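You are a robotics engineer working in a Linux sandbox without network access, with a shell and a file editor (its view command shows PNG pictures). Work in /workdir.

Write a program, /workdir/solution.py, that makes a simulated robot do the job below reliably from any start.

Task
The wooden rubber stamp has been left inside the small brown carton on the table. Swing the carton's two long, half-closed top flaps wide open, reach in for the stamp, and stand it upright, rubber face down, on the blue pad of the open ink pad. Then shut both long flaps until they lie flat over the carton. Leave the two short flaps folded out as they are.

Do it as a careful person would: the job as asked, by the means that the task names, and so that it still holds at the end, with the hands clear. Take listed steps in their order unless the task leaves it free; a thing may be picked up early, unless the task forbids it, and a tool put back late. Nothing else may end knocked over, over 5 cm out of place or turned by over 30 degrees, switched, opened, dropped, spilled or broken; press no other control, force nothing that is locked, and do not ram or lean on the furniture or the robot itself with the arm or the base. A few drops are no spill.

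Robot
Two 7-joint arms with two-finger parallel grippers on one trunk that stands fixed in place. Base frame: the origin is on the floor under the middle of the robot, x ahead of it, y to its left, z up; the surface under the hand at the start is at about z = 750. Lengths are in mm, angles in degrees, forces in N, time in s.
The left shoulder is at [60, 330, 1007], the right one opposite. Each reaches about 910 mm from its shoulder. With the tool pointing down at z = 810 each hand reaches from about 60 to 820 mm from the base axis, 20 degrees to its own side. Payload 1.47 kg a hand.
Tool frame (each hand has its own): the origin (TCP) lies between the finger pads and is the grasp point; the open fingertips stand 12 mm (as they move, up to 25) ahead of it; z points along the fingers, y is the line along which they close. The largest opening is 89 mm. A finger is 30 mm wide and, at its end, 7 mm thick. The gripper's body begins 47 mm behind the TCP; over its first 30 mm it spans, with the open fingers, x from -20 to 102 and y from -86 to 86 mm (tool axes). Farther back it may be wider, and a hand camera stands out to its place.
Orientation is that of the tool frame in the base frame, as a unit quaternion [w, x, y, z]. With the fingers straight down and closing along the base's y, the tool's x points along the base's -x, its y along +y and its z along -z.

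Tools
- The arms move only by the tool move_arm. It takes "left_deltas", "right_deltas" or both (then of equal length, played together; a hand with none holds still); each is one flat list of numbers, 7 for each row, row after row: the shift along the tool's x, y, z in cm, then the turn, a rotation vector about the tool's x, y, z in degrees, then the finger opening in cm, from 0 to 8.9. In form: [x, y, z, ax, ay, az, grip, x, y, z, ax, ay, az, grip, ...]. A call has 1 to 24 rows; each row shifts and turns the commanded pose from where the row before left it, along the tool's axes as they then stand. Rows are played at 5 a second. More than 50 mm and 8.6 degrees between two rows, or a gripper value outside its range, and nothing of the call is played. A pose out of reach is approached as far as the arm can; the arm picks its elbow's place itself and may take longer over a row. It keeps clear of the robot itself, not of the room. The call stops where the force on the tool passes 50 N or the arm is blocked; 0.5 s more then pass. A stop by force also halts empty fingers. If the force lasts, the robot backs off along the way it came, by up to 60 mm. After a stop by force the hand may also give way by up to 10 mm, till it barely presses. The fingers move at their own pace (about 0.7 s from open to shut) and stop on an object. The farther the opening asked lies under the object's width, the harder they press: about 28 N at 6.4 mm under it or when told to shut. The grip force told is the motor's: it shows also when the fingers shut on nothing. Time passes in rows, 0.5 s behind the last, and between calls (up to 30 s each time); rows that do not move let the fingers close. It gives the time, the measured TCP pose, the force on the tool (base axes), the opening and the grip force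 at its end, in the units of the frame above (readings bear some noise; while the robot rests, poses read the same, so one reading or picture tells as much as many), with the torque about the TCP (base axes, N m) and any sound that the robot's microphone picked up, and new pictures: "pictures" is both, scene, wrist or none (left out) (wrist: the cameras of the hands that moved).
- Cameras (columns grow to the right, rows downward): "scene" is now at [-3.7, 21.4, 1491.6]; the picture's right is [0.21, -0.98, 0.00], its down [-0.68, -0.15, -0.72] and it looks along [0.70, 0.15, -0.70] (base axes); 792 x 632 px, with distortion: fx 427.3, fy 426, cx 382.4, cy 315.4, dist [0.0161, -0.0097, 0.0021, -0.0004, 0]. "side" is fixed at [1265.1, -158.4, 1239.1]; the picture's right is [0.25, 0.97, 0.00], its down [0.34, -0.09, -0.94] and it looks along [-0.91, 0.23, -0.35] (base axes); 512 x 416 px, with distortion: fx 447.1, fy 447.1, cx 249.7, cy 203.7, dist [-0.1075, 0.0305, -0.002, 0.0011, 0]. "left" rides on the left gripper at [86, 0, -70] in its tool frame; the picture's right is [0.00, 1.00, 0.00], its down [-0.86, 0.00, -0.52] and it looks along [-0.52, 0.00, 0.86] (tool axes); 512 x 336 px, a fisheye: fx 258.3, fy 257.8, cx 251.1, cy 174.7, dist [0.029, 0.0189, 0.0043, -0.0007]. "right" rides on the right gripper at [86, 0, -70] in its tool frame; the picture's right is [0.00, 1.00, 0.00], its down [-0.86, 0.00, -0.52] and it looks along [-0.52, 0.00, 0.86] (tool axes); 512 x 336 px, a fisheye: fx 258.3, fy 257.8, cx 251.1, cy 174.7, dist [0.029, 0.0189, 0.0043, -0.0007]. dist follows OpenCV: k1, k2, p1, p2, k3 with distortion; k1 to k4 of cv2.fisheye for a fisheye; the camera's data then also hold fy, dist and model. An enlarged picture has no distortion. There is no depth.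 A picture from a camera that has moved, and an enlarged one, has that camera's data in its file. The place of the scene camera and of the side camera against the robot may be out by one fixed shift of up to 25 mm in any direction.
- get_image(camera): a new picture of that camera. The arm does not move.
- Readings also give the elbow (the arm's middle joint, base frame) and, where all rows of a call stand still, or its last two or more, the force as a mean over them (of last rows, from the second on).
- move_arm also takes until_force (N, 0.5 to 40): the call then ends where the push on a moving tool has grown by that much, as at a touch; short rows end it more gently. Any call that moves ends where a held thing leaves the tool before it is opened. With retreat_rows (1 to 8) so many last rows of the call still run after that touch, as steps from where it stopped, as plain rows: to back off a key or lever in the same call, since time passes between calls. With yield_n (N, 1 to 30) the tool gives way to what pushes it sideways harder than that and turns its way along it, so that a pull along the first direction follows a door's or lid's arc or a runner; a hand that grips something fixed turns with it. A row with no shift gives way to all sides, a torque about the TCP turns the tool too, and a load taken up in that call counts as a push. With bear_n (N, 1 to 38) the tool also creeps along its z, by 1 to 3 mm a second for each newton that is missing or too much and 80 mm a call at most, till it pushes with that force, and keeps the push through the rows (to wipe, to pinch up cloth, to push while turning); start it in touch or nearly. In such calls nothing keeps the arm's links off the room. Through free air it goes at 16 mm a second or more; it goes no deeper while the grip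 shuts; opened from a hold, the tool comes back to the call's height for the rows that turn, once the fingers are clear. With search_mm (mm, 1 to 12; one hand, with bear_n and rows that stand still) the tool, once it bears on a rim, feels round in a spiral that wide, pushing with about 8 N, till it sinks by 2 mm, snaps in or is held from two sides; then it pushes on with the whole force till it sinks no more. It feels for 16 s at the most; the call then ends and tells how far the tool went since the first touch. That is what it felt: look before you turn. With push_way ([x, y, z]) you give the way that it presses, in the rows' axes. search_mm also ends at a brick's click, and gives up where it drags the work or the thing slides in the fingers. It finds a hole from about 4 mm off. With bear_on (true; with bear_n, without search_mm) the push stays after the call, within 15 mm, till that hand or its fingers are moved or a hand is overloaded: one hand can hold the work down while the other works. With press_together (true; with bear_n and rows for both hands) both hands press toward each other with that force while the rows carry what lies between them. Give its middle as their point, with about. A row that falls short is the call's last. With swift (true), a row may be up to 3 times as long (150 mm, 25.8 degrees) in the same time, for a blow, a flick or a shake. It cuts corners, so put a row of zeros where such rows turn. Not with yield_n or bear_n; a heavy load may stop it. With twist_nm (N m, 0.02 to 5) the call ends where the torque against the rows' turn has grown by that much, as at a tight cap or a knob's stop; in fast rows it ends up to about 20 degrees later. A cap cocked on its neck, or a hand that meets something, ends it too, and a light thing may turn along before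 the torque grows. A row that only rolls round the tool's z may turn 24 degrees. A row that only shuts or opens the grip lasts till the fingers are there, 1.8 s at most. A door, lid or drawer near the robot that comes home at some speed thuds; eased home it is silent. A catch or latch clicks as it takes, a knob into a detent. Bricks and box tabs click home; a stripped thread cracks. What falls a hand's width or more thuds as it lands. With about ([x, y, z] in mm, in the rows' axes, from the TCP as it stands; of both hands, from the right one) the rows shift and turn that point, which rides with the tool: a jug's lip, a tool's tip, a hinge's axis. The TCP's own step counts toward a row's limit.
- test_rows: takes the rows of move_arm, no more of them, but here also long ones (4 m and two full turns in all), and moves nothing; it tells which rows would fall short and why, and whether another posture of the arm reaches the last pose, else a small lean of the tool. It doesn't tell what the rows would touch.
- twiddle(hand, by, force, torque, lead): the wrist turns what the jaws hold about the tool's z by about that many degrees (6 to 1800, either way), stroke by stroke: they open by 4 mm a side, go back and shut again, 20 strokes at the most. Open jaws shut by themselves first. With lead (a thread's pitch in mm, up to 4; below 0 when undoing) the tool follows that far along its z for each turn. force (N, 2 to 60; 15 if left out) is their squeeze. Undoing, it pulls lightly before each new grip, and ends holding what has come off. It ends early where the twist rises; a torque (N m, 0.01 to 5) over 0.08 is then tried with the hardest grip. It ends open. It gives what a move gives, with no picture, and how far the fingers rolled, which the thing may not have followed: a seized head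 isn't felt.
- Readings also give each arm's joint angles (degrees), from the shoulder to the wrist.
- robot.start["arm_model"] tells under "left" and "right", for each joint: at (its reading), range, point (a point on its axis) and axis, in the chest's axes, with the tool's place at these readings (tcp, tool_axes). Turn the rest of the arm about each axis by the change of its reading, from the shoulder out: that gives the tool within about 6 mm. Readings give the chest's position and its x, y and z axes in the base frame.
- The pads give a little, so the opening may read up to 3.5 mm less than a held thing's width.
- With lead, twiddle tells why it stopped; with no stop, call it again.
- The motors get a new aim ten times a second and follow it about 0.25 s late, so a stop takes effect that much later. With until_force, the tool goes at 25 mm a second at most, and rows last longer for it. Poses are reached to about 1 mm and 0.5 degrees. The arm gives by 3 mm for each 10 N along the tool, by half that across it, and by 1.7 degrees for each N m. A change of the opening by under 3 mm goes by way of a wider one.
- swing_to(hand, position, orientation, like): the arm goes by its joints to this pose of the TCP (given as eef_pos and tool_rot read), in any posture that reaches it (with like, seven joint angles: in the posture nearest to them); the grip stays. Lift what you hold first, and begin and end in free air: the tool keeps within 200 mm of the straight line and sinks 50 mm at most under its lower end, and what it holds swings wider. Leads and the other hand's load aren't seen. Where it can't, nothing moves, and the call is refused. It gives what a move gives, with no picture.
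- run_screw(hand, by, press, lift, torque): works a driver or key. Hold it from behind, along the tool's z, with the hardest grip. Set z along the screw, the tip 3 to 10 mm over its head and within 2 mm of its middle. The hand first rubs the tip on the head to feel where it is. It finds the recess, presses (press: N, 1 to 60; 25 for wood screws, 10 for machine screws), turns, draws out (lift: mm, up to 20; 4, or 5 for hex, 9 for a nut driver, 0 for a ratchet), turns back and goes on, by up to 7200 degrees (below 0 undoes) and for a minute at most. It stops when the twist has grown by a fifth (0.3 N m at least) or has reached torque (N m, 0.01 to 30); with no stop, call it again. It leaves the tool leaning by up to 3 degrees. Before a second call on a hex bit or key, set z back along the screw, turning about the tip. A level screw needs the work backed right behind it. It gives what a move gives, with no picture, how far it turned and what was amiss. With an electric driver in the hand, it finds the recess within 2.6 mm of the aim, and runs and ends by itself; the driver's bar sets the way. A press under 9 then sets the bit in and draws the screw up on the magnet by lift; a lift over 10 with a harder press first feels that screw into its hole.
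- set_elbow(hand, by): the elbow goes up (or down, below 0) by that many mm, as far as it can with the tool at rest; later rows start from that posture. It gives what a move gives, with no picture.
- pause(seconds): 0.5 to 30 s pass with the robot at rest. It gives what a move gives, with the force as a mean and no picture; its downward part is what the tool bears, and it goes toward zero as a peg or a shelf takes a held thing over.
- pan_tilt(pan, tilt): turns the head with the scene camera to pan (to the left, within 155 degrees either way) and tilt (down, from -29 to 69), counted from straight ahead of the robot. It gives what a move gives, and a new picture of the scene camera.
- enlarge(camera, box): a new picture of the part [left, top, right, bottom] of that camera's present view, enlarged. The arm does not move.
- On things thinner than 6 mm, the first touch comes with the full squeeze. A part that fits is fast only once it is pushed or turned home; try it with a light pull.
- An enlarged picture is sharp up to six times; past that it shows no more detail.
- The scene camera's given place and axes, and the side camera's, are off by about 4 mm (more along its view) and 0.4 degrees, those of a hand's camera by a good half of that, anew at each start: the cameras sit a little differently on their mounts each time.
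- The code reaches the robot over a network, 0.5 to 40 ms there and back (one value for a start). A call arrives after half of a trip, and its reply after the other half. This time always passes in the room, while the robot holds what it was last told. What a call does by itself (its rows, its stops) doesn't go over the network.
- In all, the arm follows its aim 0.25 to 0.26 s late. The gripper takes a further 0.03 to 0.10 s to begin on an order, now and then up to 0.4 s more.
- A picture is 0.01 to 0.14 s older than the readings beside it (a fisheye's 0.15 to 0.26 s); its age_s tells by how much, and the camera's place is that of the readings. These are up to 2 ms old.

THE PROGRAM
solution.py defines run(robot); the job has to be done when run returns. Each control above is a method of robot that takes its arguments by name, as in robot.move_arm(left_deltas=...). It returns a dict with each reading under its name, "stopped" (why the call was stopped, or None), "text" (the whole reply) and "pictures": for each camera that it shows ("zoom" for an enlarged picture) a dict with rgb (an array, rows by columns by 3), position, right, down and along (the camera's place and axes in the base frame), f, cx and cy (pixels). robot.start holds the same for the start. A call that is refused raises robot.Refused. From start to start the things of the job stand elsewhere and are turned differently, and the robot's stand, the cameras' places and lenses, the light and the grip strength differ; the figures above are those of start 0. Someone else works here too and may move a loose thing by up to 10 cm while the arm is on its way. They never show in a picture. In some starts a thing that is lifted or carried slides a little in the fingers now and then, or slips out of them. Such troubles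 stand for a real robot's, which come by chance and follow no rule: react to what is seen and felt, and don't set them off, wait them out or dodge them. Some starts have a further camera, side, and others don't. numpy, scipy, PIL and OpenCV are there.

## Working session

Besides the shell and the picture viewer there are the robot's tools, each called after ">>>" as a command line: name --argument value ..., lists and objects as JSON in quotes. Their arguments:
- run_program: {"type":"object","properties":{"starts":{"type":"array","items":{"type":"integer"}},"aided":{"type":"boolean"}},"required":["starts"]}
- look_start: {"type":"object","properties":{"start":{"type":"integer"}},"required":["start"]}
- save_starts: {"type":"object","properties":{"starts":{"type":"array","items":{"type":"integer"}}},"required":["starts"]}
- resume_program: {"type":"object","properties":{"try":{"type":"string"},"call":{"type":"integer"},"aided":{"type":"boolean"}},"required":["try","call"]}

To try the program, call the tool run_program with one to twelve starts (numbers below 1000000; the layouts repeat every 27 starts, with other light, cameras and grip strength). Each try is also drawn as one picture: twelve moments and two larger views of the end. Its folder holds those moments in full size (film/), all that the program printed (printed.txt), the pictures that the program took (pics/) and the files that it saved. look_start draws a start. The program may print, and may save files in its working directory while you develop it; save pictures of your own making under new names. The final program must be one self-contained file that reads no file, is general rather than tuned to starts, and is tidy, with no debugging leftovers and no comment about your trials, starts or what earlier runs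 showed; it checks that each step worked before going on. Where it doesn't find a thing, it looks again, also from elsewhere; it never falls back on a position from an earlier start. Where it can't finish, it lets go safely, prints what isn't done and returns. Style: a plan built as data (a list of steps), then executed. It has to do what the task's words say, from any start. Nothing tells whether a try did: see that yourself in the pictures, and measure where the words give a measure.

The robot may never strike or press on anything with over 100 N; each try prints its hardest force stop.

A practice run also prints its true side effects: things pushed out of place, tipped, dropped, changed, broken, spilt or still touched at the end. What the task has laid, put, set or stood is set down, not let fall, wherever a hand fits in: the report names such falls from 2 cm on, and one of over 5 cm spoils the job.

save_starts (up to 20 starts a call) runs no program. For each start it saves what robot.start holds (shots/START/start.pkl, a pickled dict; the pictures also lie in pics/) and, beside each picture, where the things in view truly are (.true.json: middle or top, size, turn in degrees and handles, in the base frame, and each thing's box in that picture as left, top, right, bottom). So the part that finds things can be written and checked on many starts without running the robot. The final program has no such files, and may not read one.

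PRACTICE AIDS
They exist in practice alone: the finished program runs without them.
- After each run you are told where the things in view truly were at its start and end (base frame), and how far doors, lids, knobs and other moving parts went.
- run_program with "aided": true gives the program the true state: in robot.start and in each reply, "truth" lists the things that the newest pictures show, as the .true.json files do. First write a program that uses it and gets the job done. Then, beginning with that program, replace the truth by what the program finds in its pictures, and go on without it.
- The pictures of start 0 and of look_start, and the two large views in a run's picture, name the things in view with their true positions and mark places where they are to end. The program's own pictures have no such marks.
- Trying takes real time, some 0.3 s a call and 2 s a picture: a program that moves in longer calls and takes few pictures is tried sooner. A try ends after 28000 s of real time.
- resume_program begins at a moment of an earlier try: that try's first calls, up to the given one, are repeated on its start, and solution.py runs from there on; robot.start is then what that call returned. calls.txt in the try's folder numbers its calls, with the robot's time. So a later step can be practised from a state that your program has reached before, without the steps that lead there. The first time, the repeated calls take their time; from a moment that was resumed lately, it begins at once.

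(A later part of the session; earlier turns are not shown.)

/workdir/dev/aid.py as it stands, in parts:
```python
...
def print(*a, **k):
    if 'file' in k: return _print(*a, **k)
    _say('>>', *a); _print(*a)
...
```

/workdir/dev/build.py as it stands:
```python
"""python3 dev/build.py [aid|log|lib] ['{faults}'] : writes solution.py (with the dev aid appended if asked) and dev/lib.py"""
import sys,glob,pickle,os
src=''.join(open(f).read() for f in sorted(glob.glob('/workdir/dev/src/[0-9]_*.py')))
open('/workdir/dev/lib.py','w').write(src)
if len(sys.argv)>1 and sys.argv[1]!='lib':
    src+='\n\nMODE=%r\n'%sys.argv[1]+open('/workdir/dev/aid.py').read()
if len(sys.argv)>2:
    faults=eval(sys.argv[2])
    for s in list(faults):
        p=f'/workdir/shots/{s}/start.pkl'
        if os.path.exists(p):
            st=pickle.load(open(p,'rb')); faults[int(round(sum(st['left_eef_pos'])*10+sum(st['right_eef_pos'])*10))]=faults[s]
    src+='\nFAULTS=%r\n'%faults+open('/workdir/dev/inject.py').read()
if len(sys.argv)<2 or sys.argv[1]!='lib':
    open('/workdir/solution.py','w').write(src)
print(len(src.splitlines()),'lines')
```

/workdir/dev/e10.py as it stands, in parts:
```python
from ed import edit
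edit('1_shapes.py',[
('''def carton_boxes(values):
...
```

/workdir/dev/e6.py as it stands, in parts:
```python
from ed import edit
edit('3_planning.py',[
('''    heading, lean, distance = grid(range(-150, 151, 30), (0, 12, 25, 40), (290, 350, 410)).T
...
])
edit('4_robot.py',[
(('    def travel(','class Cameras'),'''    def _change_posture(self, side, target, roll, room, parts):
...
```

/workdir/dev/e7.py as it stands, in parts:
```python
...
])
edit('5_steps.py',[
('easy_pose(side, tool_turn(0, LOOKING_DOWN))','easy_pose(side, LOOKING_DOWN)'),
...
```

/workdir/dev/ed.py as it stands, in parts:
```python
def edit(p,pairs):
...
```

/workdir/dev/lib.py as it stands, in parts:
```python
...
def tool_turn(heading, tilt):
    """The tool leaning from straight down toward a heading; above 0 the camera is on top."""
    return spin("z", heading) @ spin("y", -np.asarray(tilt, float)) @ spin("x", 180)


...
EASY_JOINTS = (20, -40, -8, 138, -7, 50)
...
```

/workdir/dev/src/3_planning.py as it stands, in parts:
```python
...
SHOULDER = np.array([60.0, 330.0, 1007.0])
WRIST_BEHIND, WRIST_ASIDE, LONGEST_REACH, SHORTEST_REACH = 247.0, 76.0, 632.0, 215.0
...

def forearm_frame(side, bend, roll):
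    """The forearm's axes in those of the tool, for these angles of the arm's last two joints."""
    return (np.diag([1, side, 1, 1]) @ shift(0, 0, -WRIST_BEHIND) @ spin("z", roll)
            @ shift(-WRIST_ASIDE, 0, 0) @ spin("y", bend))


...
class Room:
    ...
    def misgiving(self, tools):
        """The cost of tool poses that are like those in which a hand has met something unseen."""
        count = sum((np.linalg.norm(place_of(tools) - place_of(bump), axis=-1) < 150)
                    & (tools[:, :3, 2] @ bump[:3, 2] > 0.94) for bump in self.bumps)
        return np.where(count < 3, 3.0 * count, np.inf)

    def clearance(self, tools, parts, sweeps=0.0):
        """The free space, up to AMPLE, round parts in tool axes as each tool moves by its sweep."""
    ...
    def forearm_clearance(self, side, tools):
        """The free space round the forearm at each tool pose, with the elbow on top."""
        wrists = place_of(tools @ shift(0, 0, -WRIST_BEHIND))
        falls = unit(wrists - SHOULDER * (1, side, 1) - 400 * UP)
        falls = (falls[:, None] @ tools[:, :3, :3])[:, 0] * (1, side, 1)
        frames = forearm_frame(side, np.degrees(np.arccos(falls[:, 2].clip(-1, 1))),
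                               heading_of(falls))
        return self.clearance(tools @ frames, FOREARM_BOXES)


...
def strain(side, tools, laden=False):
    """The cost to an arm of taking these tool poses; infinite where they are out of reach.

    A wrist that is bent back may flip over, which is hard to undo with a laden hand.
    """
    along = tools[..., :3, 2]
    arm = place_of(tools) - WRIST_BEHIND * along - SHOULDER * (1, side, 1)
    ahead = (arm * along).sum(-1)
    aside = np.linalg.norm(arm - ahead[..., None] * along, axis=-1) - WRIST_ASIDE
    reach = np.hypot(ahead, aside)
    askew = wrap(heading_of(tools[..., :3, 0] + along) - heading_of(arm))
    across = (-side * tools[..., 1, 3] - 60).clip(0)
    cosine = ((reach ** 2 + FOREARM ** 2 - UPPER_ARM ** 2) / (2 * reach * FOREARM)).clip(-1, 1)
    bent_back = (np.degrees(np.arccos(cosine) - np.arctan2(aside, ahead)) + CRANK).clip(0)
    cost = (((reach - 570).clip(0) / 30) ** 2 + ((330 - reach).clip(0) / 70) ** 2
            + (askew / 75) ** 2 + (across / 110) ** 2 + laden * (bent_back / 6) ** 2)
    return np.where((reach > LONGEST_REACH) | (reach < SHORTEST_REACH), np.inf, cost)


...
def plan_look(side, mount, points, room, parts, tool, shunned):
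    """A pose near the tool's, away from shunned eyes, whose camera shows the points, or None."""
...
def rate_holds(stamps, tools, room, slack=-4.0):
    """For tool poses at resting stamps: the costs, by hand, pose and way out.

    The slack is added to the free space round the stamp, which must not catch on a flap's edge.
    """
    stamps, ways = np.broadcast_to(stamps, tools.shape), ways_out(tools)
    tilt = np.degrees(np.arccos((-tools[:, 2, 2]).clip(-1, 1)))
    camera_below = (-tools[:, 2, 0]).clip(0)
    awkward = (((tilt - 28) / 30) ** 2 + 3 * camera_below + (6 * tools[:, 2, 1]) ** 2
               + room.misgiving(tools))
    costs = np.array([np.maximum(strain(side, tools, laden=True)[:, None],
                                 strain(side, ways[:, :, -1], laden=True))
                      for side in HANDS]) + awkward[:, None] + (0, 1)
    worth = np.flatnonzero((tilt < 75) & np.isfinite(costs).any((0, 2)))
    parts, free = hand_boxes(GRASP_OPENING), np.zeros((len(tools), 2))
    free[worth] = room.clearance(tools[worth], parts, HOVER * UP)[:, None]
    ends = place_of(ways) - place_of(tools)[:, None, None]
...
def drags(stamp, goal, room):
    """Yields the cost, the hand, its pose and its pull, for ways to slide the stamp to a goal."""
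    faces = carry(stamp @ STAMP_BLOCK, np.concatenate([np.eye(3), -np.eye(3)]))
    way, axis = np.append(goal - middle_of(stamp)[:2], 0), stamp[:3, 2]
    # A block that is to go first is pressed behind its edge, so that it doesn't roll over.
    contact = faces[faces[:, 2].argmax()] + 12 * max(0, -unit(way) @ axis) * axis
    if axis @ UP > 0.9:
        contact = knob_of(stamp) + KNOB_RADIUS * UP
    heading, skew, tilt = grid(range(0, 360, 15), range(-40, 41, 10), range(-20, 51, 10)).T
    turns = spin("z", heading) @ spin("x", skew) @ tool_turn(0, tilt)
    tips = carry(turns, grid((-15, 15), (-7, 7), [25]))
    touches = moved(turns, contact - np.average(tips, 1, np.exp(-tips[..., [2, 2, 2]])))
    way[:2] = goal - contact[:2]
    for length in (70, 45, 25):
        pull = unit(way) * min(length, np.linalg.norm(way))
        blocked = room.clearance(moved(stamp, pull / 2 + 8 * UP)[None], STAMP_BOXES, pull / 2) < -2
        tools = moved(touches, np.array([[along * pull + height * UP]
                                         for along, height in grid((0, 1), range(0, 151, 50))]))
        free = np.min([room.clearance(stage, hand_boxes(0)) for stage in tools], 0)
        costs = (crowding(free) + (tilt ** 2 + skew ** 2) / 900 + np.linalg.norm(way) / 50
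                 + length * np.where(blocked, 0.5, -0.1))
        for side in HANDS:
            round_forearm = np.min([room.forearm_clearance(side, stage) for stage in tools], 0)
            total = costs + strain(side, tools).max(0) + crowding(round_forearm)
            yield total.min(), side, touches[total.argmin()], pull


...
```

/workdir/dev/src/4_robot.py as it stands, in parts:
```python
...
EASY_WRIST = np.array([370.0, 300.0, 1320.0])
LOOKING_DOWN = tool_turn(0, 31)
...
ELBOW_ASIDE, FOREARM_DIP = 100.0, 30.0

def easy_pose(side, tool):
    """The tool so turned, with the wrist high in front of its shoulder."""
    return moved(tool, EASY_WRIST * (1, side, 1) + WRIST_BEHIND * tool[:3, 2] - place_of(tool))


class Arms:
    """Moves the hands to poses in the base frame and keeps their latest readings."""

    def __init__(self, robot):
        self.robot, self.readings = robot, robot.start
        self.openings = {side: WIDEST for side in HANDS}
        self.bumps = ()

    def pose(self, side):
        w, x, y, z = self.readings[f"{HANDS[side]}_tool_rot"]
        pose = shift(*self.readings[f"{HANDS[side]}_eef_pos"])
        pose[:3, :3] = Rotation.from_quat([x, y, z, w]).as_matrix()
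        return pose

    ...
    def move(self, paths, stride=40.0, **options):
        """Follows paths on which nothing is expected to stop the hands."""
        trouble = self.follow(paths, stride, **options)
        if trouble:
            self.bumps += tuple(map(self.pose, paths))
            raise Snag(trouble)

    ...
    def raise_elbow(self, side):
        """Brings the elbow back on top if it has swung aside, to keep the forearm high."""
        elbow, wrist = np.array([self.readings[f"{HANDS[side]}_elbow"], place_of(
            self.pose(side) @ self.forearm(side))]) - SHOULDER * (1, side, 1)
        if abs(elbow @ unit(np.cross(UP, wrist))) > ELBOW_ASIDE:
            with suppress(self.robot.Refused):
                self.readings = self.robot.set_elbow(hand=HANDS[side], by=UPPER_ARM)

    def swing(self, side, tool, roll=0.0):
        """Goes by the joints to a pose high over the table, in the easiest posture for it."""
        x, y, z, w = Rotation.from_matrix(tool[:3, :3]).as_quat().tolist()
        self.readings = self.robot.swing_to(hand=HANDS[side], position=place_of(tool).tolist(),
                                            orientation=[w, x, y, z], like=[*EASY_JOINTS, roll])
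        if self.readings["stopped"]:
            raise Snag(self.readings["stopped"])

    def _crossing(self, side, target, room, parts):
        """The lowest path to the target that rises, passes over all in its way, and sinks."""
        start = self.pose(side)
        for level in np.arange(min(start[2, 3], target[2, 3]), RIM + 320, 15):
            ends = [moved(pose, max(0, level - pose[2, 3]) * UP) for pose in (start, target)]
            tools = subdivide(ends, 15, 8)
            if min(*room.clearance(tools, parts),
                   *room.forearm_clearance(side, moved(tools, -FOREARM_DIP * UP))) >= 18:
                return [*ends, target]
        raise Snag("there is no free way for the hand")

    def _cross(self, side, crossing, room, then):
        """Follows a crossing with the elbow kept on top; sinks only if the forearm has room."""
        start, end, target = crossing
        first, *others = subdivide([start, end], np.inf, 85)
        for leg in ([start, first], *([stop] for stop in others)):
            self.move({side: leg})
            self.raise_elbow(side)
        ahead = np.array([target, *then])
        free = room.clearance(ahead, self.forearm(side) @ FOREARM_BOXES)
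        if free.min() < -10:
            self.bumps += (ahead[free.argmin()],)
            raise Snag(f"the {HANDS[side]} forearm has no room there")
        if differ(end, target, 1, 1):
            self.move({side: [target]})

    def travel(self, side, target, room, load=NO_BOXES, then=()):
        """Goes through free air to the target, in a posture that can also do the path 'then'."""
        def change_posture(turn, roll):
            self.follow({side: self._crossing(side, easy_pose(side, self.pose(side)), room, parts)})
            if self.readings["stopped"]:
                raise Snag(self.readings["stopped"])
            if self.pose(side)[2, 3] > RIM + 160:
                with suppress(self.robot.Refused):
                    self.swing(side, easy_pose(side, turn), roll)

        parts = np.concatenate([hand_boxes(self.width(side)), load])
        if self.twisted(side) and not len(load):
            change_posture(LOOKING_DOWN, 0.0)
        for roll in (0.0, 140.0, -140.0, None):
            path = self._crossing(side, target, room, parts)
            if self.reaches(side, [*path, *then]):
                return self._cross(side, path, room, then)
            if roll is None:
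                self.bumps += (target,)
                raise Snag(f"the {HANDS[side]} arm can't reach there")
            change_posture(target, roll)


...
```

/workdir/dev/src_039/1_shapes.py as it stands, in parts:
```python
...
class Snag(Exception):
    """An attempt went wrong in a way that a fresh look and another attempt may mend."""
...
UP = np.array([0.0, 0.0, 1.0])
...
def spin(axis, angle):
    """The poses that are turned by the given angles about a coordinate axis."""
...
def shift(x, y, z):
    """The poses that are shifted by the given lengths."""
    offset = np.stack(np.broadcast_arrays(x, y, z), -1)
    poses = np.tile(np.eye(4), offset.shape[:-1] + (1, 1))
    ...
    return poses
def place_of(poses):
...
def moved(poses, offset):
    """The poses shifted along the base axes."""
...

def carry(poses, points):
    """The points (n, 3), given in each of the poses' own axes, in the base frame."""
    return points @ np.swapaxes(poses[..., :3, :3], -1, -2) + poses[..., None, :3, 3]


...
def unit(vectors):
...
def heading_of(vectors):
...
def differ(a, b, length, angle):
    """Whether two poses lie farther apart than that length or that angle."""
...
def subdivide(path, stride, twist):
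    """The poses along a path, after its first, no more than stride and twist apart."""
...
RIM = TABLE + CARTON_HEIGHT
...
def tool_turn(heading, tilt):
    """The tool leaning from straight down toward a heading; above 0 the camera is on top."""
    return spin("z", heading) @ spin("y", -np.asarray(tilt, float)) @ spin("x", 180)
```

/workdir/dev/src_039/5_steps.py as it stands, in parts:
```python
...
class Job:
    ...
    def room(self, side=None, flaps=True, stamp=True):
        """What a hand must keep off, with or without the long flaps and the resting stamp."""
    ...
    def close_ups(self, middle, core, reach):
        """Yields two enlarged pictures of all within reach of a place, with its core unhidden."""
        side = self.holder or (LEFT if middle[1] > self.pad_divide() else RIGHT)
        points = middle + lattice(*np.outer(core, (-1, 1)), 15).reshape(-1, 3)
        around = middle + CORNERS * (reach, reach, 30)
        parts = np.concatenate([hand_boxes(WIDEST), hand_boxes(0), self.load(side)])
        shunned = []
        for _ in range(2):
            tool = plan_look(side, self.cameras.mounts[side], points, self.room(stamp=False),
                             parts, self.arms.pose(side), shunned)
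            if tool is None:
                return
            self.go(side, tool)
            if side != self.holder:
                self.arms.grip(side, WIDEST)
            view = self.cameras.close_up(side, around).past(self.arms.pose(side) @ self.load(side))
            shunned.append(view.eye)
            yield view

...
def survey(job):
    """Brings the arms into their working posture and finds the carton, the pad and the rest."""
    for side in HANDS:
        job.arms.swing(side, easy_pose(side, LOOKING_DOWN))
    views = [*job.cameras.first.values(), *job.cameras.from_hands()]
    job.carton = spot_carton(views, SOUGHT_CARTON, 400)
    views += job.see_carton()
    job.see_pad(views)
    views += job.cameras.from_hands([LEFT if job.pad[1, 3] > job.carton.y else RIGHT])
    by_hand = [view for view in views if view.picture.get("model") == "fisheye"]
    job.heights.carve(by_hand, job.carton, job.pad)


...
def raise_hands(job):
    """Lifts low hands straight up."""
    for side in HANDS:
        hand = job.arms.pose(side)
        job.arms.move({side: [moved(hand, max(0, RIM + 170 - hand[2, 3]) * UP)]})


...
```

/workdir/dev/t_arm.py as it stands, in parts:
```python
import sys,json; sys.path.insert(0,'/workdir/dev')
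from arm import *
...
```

```bash
cd /workdir; export OMP_NUM_THREADS=1 OPENBLAS_NUM_THREADS=1; cp -r dev/src dev/src_042; cat > /tmp/e.py <<'E'
import sys; sys.path.insert(0,'/workdir/dev')
from ed import edit
edit('1_shapes.py',[('''    return spin("z", heading) @ spin("y", -np.asarray(tilt, float)) @ spin("x", 180)
''','''    return spin("z", heading) @ spin("y", -np.asarray(tilt, float)) @ spin("x", 180)


def tilt_of(tools):
    return np.degrees(np.arccos((-tools[..., 2, 2]).clip(-1, 1)))


def steepened(tool, most):
    """The tool turned about its TCP, so that it leans from straight down by that much at most."""
    pivot = shift(*place_of(tool)) @ spin("z", heading_of(tool[:3, 2]))
    return pivot @ spin("y", max(0, tilt_of(tool) - most)) @ np.linalg.inv(pivot) @ tool
''')])
edit('3_planning.py',[('''def forearm_frame(side, bend, roll):''','''def outreach(side, tools):
    """The way from the shoulder to the wrist, at these tool poses."""
    return place_of(tools) - WRIST_BEHIND * tools[..., :3, 2] - SHOULDER * (1, side, 1)


def forearm_frame(side, bend, roll):'''),
('''        wrists = place_of(tools @ shift(0, 0, -WRIST_BEHIND))
        falls = unit(wrists - SHOULDER * (1, side, 1) - 400 * UP)
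''','''        falls = unit(outreach(side, tools) - 400 * UP)
'''),
('''    along = tools[..., :3, 2]
    arm = place_of(tools) - WRIST_BEHIND * along - SHOULDER * (1, side, 1)
''','''    along, arm = tools[..., :3, 2], outreach(side, tools)
'''),
('''    tilt = np.degrees(np.arccos((-tools[:, 2, 2]).clip(-1, 1)))
    camera_below = (-tools[:, 2, 0]).clip(0)
''','''    tilt, camera_below = tilt_of(tools), (-tools[:, 2, 0]).clip(0)
'''),
('''                 + length * np.where(blocked, 0.5, -0.1))''','''                 + length * np.where(blocked, 0.5, -0.1) + room.misgiving(touches))'''),
])
edit('4_robot.py',[
(('def easy_pose(side, tool):','class Arms:'),'''def easy_pose(side, like=None):
    """The tool high in front of its shoulder: looking down, or set on the arm like a given pose."""
    tool = LOOKING_DOWN if like is None else spin("z", -heading_of(outreach(side, like))) @ like
    return moved(tool, EASY_WRIST * (1, side, 1) + WRIST_BEHIND * tool[:3, 2] - place_of(tool))


'''),
(('    def _crossing(self','        ahead = np.array([target, *then])'),'''    def _crossing(self, side, target, room, parts):
        """The lowest path to the target that rises, passes over all in its way, and sinks.

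        Amid a wide turn the tool hangs steeply, since a straight wrist swings the elbow aside.
        """
        start = self.pose(side)
        between = [steepened(pose, 25) for pose in subdivide([start, target], np.inf, 75)[:-1]]
        for level in np.arange(min(start[2, 3], target[2, 3]), RIM + 320, 15):
            stops = [raised(pose, level) for pose in (start, *between, target)]
            tools = subdivide(stops, 15, 8)
            if min(*room.clearance(tools, parts),
                   *room.forearm_clearance(side, moved(tools, -FOREARM_DIP * UP))) >= 18:
                return [*stops, target]
        raise Snag("there is no free way for the hand")

    def _cross(self, side, crossing, room, then):
        """Follows a crossing with the elbow kept on top; sinks only if the forearm has room."""
        *stops, target = crossing
        for leg in (stops[:2], *([stop] for stop in stops[2:])):
            self.move({side: leg})
            self.raise_elbow(side)
'''),
('if differ(end, target, 1, 1):','if differ(stops[-1], target, 1, 1):'),
('''        def change_posture(turn, roll):''','''        def change_posture(like=None, roll=0.0):'''),
('self.swing(side, easy_pose(side, turn), roll)','self.swing(side, easy_pose(side, like), roll)'),
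('change_posture(LOOKING_DOWN, 0.0)','change_posture()'),
('self.bumps += (target,)','self.bumps += (target, *then)[-1:]'),
])
edit('1_shapes.py',[('''def carry(poses, points):''','''def raised(pose, level):
    """The pose lifted to this height, unless it is higher already."""
    return moved(pose, max(0, level - pose[2, 3]) * UP)


def carry(poses, points):''')])
edit('5_steps.py',[('easy_pose(side, LOOKING_DOWN)','easy_pose(side)'),
('''        hand = job.arms.pose(side)
        job.arms.move({side: [moved(hand, max(0, RIM + 170 - hand[2, 3]) * UP)]})''','''        job.arms.move({side: [raised(job.arms.pose(side), RIM + 170)]})'''),
('''        for _ in range(2):
            tool = plan_look(side, self.cameras.mounts[side], points, self.room(stamp=False),
                             parts, self.arms.pose(side), shunned)
''','''        # A held stamp may cover the middle of the picture, so that the camera must look past it.
        for aside in (25, -25) if self.holder else (0, 0):
            tool = plan_look(side, self.cameras.mounts[side] @ spin("y", side * aside), points,
                             self.room(stamp=False), parts, self.arms.pose(side), shunned)
''')])
E
python3 /tmp/e.py; python3 dev/build.py; awk 'length>100' solution.py; cat dev/mock.py | head -120; cat dev/t_arm.py | head -50
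```

```text
1927 lines
"""kinematic mock: python3 dev/mock.py mode first last   (mode: plain, slip, move)"""
import sys,pickle,glob,time,re,io,contextlib
sys.path.insert(0,'/workdir/dev')
import lib
from lib import *
from col import truth
np.set_printoptions(precision=1,suppress=True,linewidth=200)
MAPS={}
for f in sorted(glob.glob('/workdir/runs/02[4-9]*/ev.pkl')+glob.glob('/workdir/runs/03*/ev.pkl')):
    MAPS.setdefault(int(re.findall(r'start(\d+)',f)[0])%27,[]).append(f)
_M={}
def maps(f):
    if f not in _M: d=pickle.load(open(f,'rb')); _M[f]=(d['tops'],d['bare'])
    return _M[f]
def desc(t):
    a=t[:3,2]; return '%s h%d t%d'%(t[:3,3].round().astype(int),heading_of(t[:3,0]+a),np.degrees(np.arccos(-a[2].clip(-1,1))))
def gap(a,b):
    if not len(a) or not len(b): return 99.
    ca,cb=carry(a,CORNERS),carry(b,CORNERS)
    i,j=np.nonzero(((ca.min(1)[:,None]<cb.max(1)[None]+1)&(ca.max(1)[:,None]>cb.min(1)[None]-1)).all(-1))
    return separation(a[i],b[j]).min() if len(i) else 99.
class Refused(Exception): pass
class Mock:
    Refused=Refused
    def __init__(s,seed,mode):
        s.rng=r=np.random.default_rng(seed); s.layout=seed%27; s.mode=mode
        s.start=pickle.load(open(f'/workdir/shots/{s.layout}/start.pkl','rb')); T=truth(s.layout)
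        c=T['rubber stamp']['centre']; s.carton=Carton(c[0],c[1],0,42,42); p=T['ink padT']; s.pad=shift(*p['top'])@spin('z',p['yaw'])
        s.stamp=s.carton.frame@shift(0,0,4)@spin('z',-90); s.holder=None
        dx,dy=c[0]-650,c[1]+90
        s.stacks=np.array([box((368+dx,525+dx),(390+dy,515+dy),(750,912)),box((649+dx,800+dx),(520+dy,630+dy),(750,951))])
        r.integers(len(MAPS[s.layout])); s.map=pickle.load(open('/workdir/dev/maps.pkl','rb'))[s.layout]['new']
        a=Arms(s); s.tool={k:a.pose(k) for k in HANDS}; s.width={k:89. for k in HANDS}; s.mounts=Cameras(s,a).mounts
        s.bias=r.normal(0,1.8,2); s.n=0; s.log=[]; s.notes=[]; s.stopped=None
        s.slips=r.integers(1,3) if mode=='slip' else 0; s.move_at=r.integers(15,75) if mode=='move' else 1e9
    def note(s,t): s.notes.append('%d:%s'%(s.n,t)); s.log.append('   !! '+t)
    def noisy(s,pose,k=1.): return moved(pose,(*(s.bias+s.rng.normal(0,1.2*k,2)),0))@np.eye(4)
    def reply(s,**k):
        s.n+=1; d={'stopped':None,'text':''}
        for side,h in HANDS.items():
            x,y,z,w=Rotation.from_matrix(s.tool[side][:3,:3]).as_quat()
            d.update({h+'_tool_rot':[w,x,y,z],h+'_eef_pos':place_of(s.tool[side]),h+'_gripper_width':s.width[side],h+'_joint angles':[*EASY_JOINTS,0],h+'_elbow':[0,0,1300]})
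        if s.n>=s.move_at: s.shove()
        return {**d,**k}
    def hands(s): return np.concatenate([s.tool[k]@hand_boxes(s.width[k]) for k in HANDS])
    def shove(s):
        what=s.rng.choice(['pad','pad','stamp','carton'])
        for _ in range(50):
            d=np.append(unit(s.rng.normal(size=2))*s.rng.uniform(30,100),0); turn=spin('z',s.rng.uniform(-25,25))
            if what=='pad':
                p=moved(s.pad,d)@turn; b=(p@box((-56,56),(-37,110),(-13,2)))[None]
                if gap(b,np.concatenate([s.carton.boxes,s.stacks]))>5 and s.stamp[2,3]<760: s.pad=p; break
            elif what=='stamp' and not s.holder and s.stamp[2,3]<760:
                p=moved(s.stamp,d)@turn
                if within(s.carton.frame,place_of(p)[None],CARTON_HALF).all() and gap(p@STAMP_BOXES,np.concatenate([s.carton.boxes[1:],s.hands()]))>2: s.stamp=p; break
            elif what=='carton' and not s.holder and s.stamp[2,3]<760:
                c=replace(s.carton,x=s.carton.x+d[0],y=s.carton.y+d[1],yaw=s.rng.uniform(-20,20))
                if gap(c.boxes,np.concatenate([s.stacks,s.hands(),[s.pad@box((-56,56),(-37,110),(-13,2))]]))>15:
                    s.stamp=c.frame@np.linalg.inv(s.carton.frame)@s.stamp; s.carton=c; break
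        else: return
        s.move_at=1e9; s.log.append('   ** shove %s %s'%(what,d)); s.notes.append('(%d shove %s)'%(s.n,what))
    def drop(s):
        at=middle_of(s.stamp); s.width[s.holder]=0.; s.holder=None; r=s.rng
        inside=within(s.carton.frame,at[None],CARTON_HALF).all()
        for k in range(500):
            post=POSTURES[r.choice(3,p=(.25,.65,.1))]
            xy=at[:2]+r.normal(0,18+k/4,2); p=shift(*xy,TABLE)
            if within(s.carton.frame,place_of(p)[None],CARTON_HALF).all(): p=moved(p,4*UP)
            st=p@spin('z',r.uniform(0,360))@post; st=moved(st,(place_of(p)-middle_of(st))*(1,1,0))
            if gap(st@STAMP_BOXES,np.concatenate([s.carton.boxes[1:],[s.pad@PAD_CASE],s.stacks,s.hands()]))>0.5: break
        s.stamp=st; s.log.append('   ** drop to %s %s'%(middle_of(st),st[:3,2])); s.notes.append('(%d drop %s)'%(s.n,'in' if p[2,3]>751 else 'out'))
    def contacts(s,side):
        """pushes flaps; returns name and depth of the worst rigid contact"""
        hand=s.tool[side]@hand_boxes(s.width[side]); mine=hand
        if s.holder==side: mine=np.concatenate([hand,s.stamp@STAMP_BOXES])
        worst=[]
        for flap in HANDS:
            slab=lambda a:(s.carton.flap_frame(flap,a)@LONG_FLAP)[None]
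            a0=s.carton.angle(flap); g=gap(mine,slab(a0))
            if g<0:
                for da in np.ravel([(k,-k) for k in np.arange(.5,14,.5)]):
                    if 0<=a0+da<=170 and gap(mine,slab(a0+da))>=0:
                        s.carton=s.carton.with_angle(flap,a0+da)
                        if s.width[side]>5 or gap(hand[:4],slab(a0))>=0: s.grazed+=abs(da)
                        break
                else: worst.append((g,'flap'))
        table=box((0,2000),(-2000,2000),(0,TABLE))[None]
        for name,b in (('body',s.carton.frame@CARTON_BODY),('pad',(s.pad@PAD_CASE)[None]),('stack',s.stacks),('table',table),('hand',s.tool[-side]@hand_boxes(s.width[-side]))):
            worst.append((gap(hand,b),'hand-'+name))
            if s.holder==side: worst.append((gap(s.stamp@STAMP_BOXES[:2],b)+.3,'load-'+name))
        if not s.holder: worst.append((gap(hand,s.stamp@STAMP_BOXES[:2]),'hand-block')); 
        if not s.holder:
            k=carry(np.linalg.inv(hand),knob_of(s.stamp)[None])[:,0]; half=np.linalg.norm(hand[:,:3,:3],axis=1)
            worst.append((np.linalg.norm(((np.abs(k)-1).clip(0)*half),axis=1).min()-KNOB_RADIUS+2,'hand-knob'))
        return min(worst)
    def set_grip(s,side,w):
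        if s.holder==side:
            if w<30: return
            s.holder=None; low=carry(s.stamp@STAMP_BOXES[:2],CORNERS)[...,2].min()
            on=within(s.pad,place_of(s.stamp)[None],PAD_HALF).all(); ground=PAD_TOP if on else TABLE+4*within(s.carton.frame,place_of(s.stamp)[None],CARTON_HALF).all()
            if low-ground>4: s.note('FALL %.0f'%(low-ground))
            post=min(POSTURES,key=lambda p:abs(p[2,2]-s.stamp[2,2]))
            yaw=max(range(0,360),key=lambda a:np.trace((spin('z',a)@post)[:3,:3].T@s.stamp[:3,:3]))
            alt=max(range(0,360),key=lambda a:np.trace((spin('z',a)@post@spin('z',180))[:3,:3].T@s.stamp[:3,:3]))
            st=max((shift(0,0,ground)@spin('z',yaw)@post,shift(0,0,ground)@spin('z',alt)@post@spin('z',180)),key=lambda p:np.trace(p[:3,:3].T@s.stamp[:3,:3]))
            s.stamp=moved(st,(middle_of(s.stamp)-middle_of(st))*(1,1,0))
        elif w<30<s.width[side] and not s.holder:
            k=carry(np.linalg.inv(s.tool[side]),knob_of(s.stamp)[None])[0]
            if abs(k[0])<13 and abs(k[1])<s.width[side]/2 and -12<k[2]<22:
                s.stamp=moved(s.stamp,-k[1]*s.tool[side][:3,1]*(1,1,0)); s.holder=side; s.held=np.linalg.inv(s.tool[side])@s.stamp; s.width[side]=31.; return
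        s.width[side]=w
    def rows(s,kw):
        return {side:np.reshape(kw[h+'_deltas'],(-1,7)) for side,h in HANDS.items() if h+'_deltas' in kw}
    def step(s,t,row,k=1):
        o=shift(*row[:3]*10/k); o[:3,:3]=Rotation.from_rotvec(row[3:6]/k,degrees=True).as_matrix(); return t@o
    def reach(s,side,t):
        along=t[:3,2]; arm=place_of(t)-WRIST_BEHIND*along-SHOULDER*(1,side,1); ahead=arm@along
        return 200<np.hypot(ahead,np.linalg.norm(arm-ahead*along)-WRIST_ASIDE)<640
    def test_rows(s,**kw):
        for side,rows in s.rows(kw).items():
import sys,json; sys.path.insert(0,'/workdir/dev')
from arm import *
from col import truth
def B(side): return np.array([box((-40,40),sorted((-45*side,92*side)),(-150,40)),box((-44,44),(-44,44),(-340,-150))])
def stacks(l):
    c=truth(l)['rubber stamp']['centre']; dx,dy=c[0]-650,c[1]+90
    return np.array([box((375+dx,532+dx),(400+dy,517+dy),(750,912)),box((649+dx,800+dx),(520+dy,630+dy),(750,951)),box((c[0]-205,c[0]+205),(c[1]-90,c[1]+90),(750,890)),box((300,1200),(-900,900),(700,750))])
ST={l:stacks(l) for l in range(27)}
def logged(pattern='*'):
    for f in sorted(glob.glob(f'/workdir/runs/{pattern}/log.txt')):
        run=f.split('/')[-2]; l=int(run.split('start')[1].split('_')[0])%27; last=None
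        for line in open(f):
            m=re.match(r'\s+(\d+) \d+s \S+ ([lr]) (\[.*?\] h\S+ t\S+) .*J \[(.*?)\]',line)
            if m:
                q=[int(v) for v in m.group(4).split()]
                if q!=last: yield run,l,int(m.group(1)),1 if m.group(2)=='l' else -1,m.group(3),q
                last=q
if __name__=='__main__':
    rows=[]
    for run,l,n,side,d,q in logged(sys.argv[1] if len(sys.argv)>1 else '*'):
        f,t=link5(HANDS[side],q)
        if f[2,3]>1150: continue
        s=separation((f@B(side))[:,None],ST[l][None]).min(0)
        rows.append((s.min(),run,l,n,side,d,q,s.argmin(),f,t))
    if len(sys.argv)<2: pickle.dump(rows,open('/workdir/dev/armrows.pkl','wb'))
    print(len(rows)); seen=set()
    for r in sorted(rows,key=lambda r:r[0]):
        if (r[1],r[7]) in seen: continue
        seen.add((r[1],r[7])); print('%.0f'%r[0],*r[1:7],['blue','purple','carton','table'][r[7]])
        if len(seen)>(24 if len(sys.argv)<2 else 11): break
```

```bash
cd /workdir; export OMP_NUM_THREADS=1 OPENBLAS_NUM_THREADS=1; nproc; python3 - <<'E'
import sys; sys.path.insert(0,'dev')
from lib import *
t=moved(tool_turn(40,55)@spin('z',20),(500,200,900)); s=steepened(t,25); print(tilt_of(t),tilt_of(s),place_of(s),heading_of(s[:3,2]))
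E
sed -i "s/^    def test_rows(s,\*\*kw):/    def set_elbow(s,**kw): return s.reply()\n    def test_rows(s,**kw):/" dev/mock.py
python3 - <<'E'
import re
p='/workdir/dev/mock.py'; s=open(p).read()
s=s.replace("h+'_joint angles':[*EASY_JOINTS,0],h+'_elbow':[0,0,1300]})","h+'_joint angles':[*EASY_JOINTS[:5],bend,roll],h+'_elbow':[60,330*side,1300]})")
s=s.replace("            x,y,z,w=Rotation.from_matrix(s.tool[side][:3,:3]).as_quat()\n","            x,y,z,w=Rotation.from_matrix(s.tool[side][:3,:3]).as_quat()\n            f=unit(outreach(side,s.tool[side])-400*UP)@s.tool[side][:3,:3]*(1,side,1); bend,roll=np.degrees(np.arccos(f[2])),heading_of(f)\n")
open(p,'w').write(s)
E
tail -25 dev/mock.py | cut -c1-220; time timeout 560 python3 dev/mock.py plain 0 27 2>&1 | cut -c1-160 | tail -30
```

```text
1
54.99999999999999 25.000000000000004 [500. 200. 900.] 39.99999999999999
        def find(view,near,reach,grounds,screens):
            if np.abs(knob_of(s.stamp)-near)[:2].max()<reach and s.stamp_seen(view)>.55: return s.rng.uniform(.3,.45),s.noisy(s.stamp,.5)
            return .1,None
        lib.find_stamp=find
        lib.track_stamp=lambda view,stamp,screens:s.noisy(s.stamp,.4) if s.stamp_seen(view)>.5 and not has_moved(stamp,s.stamp,12,12) else None
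        lib.fit_held_stamp=lambda views,stamp,tool,screens:s.noisy(s.stamp,.5) if s.stamp_seen(views[0])>.3 else None
        lib.spot_blobs=lambda view,colour,area,level,size:[np.append(middle_of(s.stamp)[:2]+s.rng.normal(0,8,2),level)] if s.stamp_seen(view)>.5 else []
        def carve(h,*a): h.tops,h.bare=s.map
        lib.HeightMap.carve=carve
        lib.print=lambda t:(s.log.append('>> '+t),t!='Done.' and s.notes.append('%d:%s'%(s.n,t.split(': ',1)[-1])))
    def verdict(s):
        ok=s.stamp[2,2]>.99 and within(s.pad,carry(s.stamp@STAMP_FACE,CORNERS),PAD_HALF).all() and max(s.carton.left,s.carton.right)<6 and not s.holder
        return 'ok' if ok else 'FAIL'
if __name__=='__main__':
    mode=sys.argv[1]; seeds=range(int(sys.argv[2]),int(sys.argv[3])) if len(sys.argv)>3 else [int(sys.argv[2])]
    for seed in seeds:
        m=Mock(seed,mode); m.install(); t=time.time()
        try: lib.run(m)
        except Exception:
            import traceback; m.notes.append('CRASH '+traceback.format_exc()[-400:])
        notes=[]; 
        for n in m.notes:
            if not notes or n.split(':',1)[-1]!=notes[-1].split(':',1)[-1]: notes.append(n)
        print(mode,seed,'L%d'%m.layout,m.verdict(),m.n,'%.0fs'%(time.time()-t),'; '.join(notes)[:420],flush=True)
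        if len(seeds)==1: print('\n'.join(m.log))
plain 0 L0 ok 156 7s 
plain 1 L1 ok 153 7s 
plain 2 L2 ok 153 10s 
plain 3 L3 ok 157 7s 
plain 4 L4 ok 159 9s 
plain 5 L5 ok 157 9s 
plain 6 L6 ok 159 8s 
plain 7 L7 ok 154 7s 
plain 8 L8 ok 153 8s 
plain 9 L9 ok 182 37s 
plain 10 L10 ok 156 8s 
plain 11 L11 ok 159 9s 
plain 12 L12 ok 159 9s 
plain 13 L13 ok 151 9s 
plain 14 L14 ok 160 10s 
plain 15 L15 ok 178 22s 
plain 16 L16 ok 194 54s 101:the ink pad isn't seen where it was; 107:the left forearm has no room there
plain 17 L17 ok 156 6s 
plain 18 L18 ok 163 9s 
plain 19 L19 ok 159 8s 
plain 20 L20 ok 157 7s 
plain 21 L21 ok 162 8s 
plain 22 L22 ok 163 10s 
plain 23 L23 ok 155 9s 
plain 24 L24 ok 168 12s 
plain 25 L25 ok 161 10s 
plain 26 L26 ok 157 8s 
real	5m17.702s
user	5m10.795s
sys	0m5.377s
```

```bash
cd /workdir; python3 dev/build.py log "{3:dict(pad=(60,50,15)),9:dict(pad=(-70,30,-10))}"
```

```text
2072 lines
```

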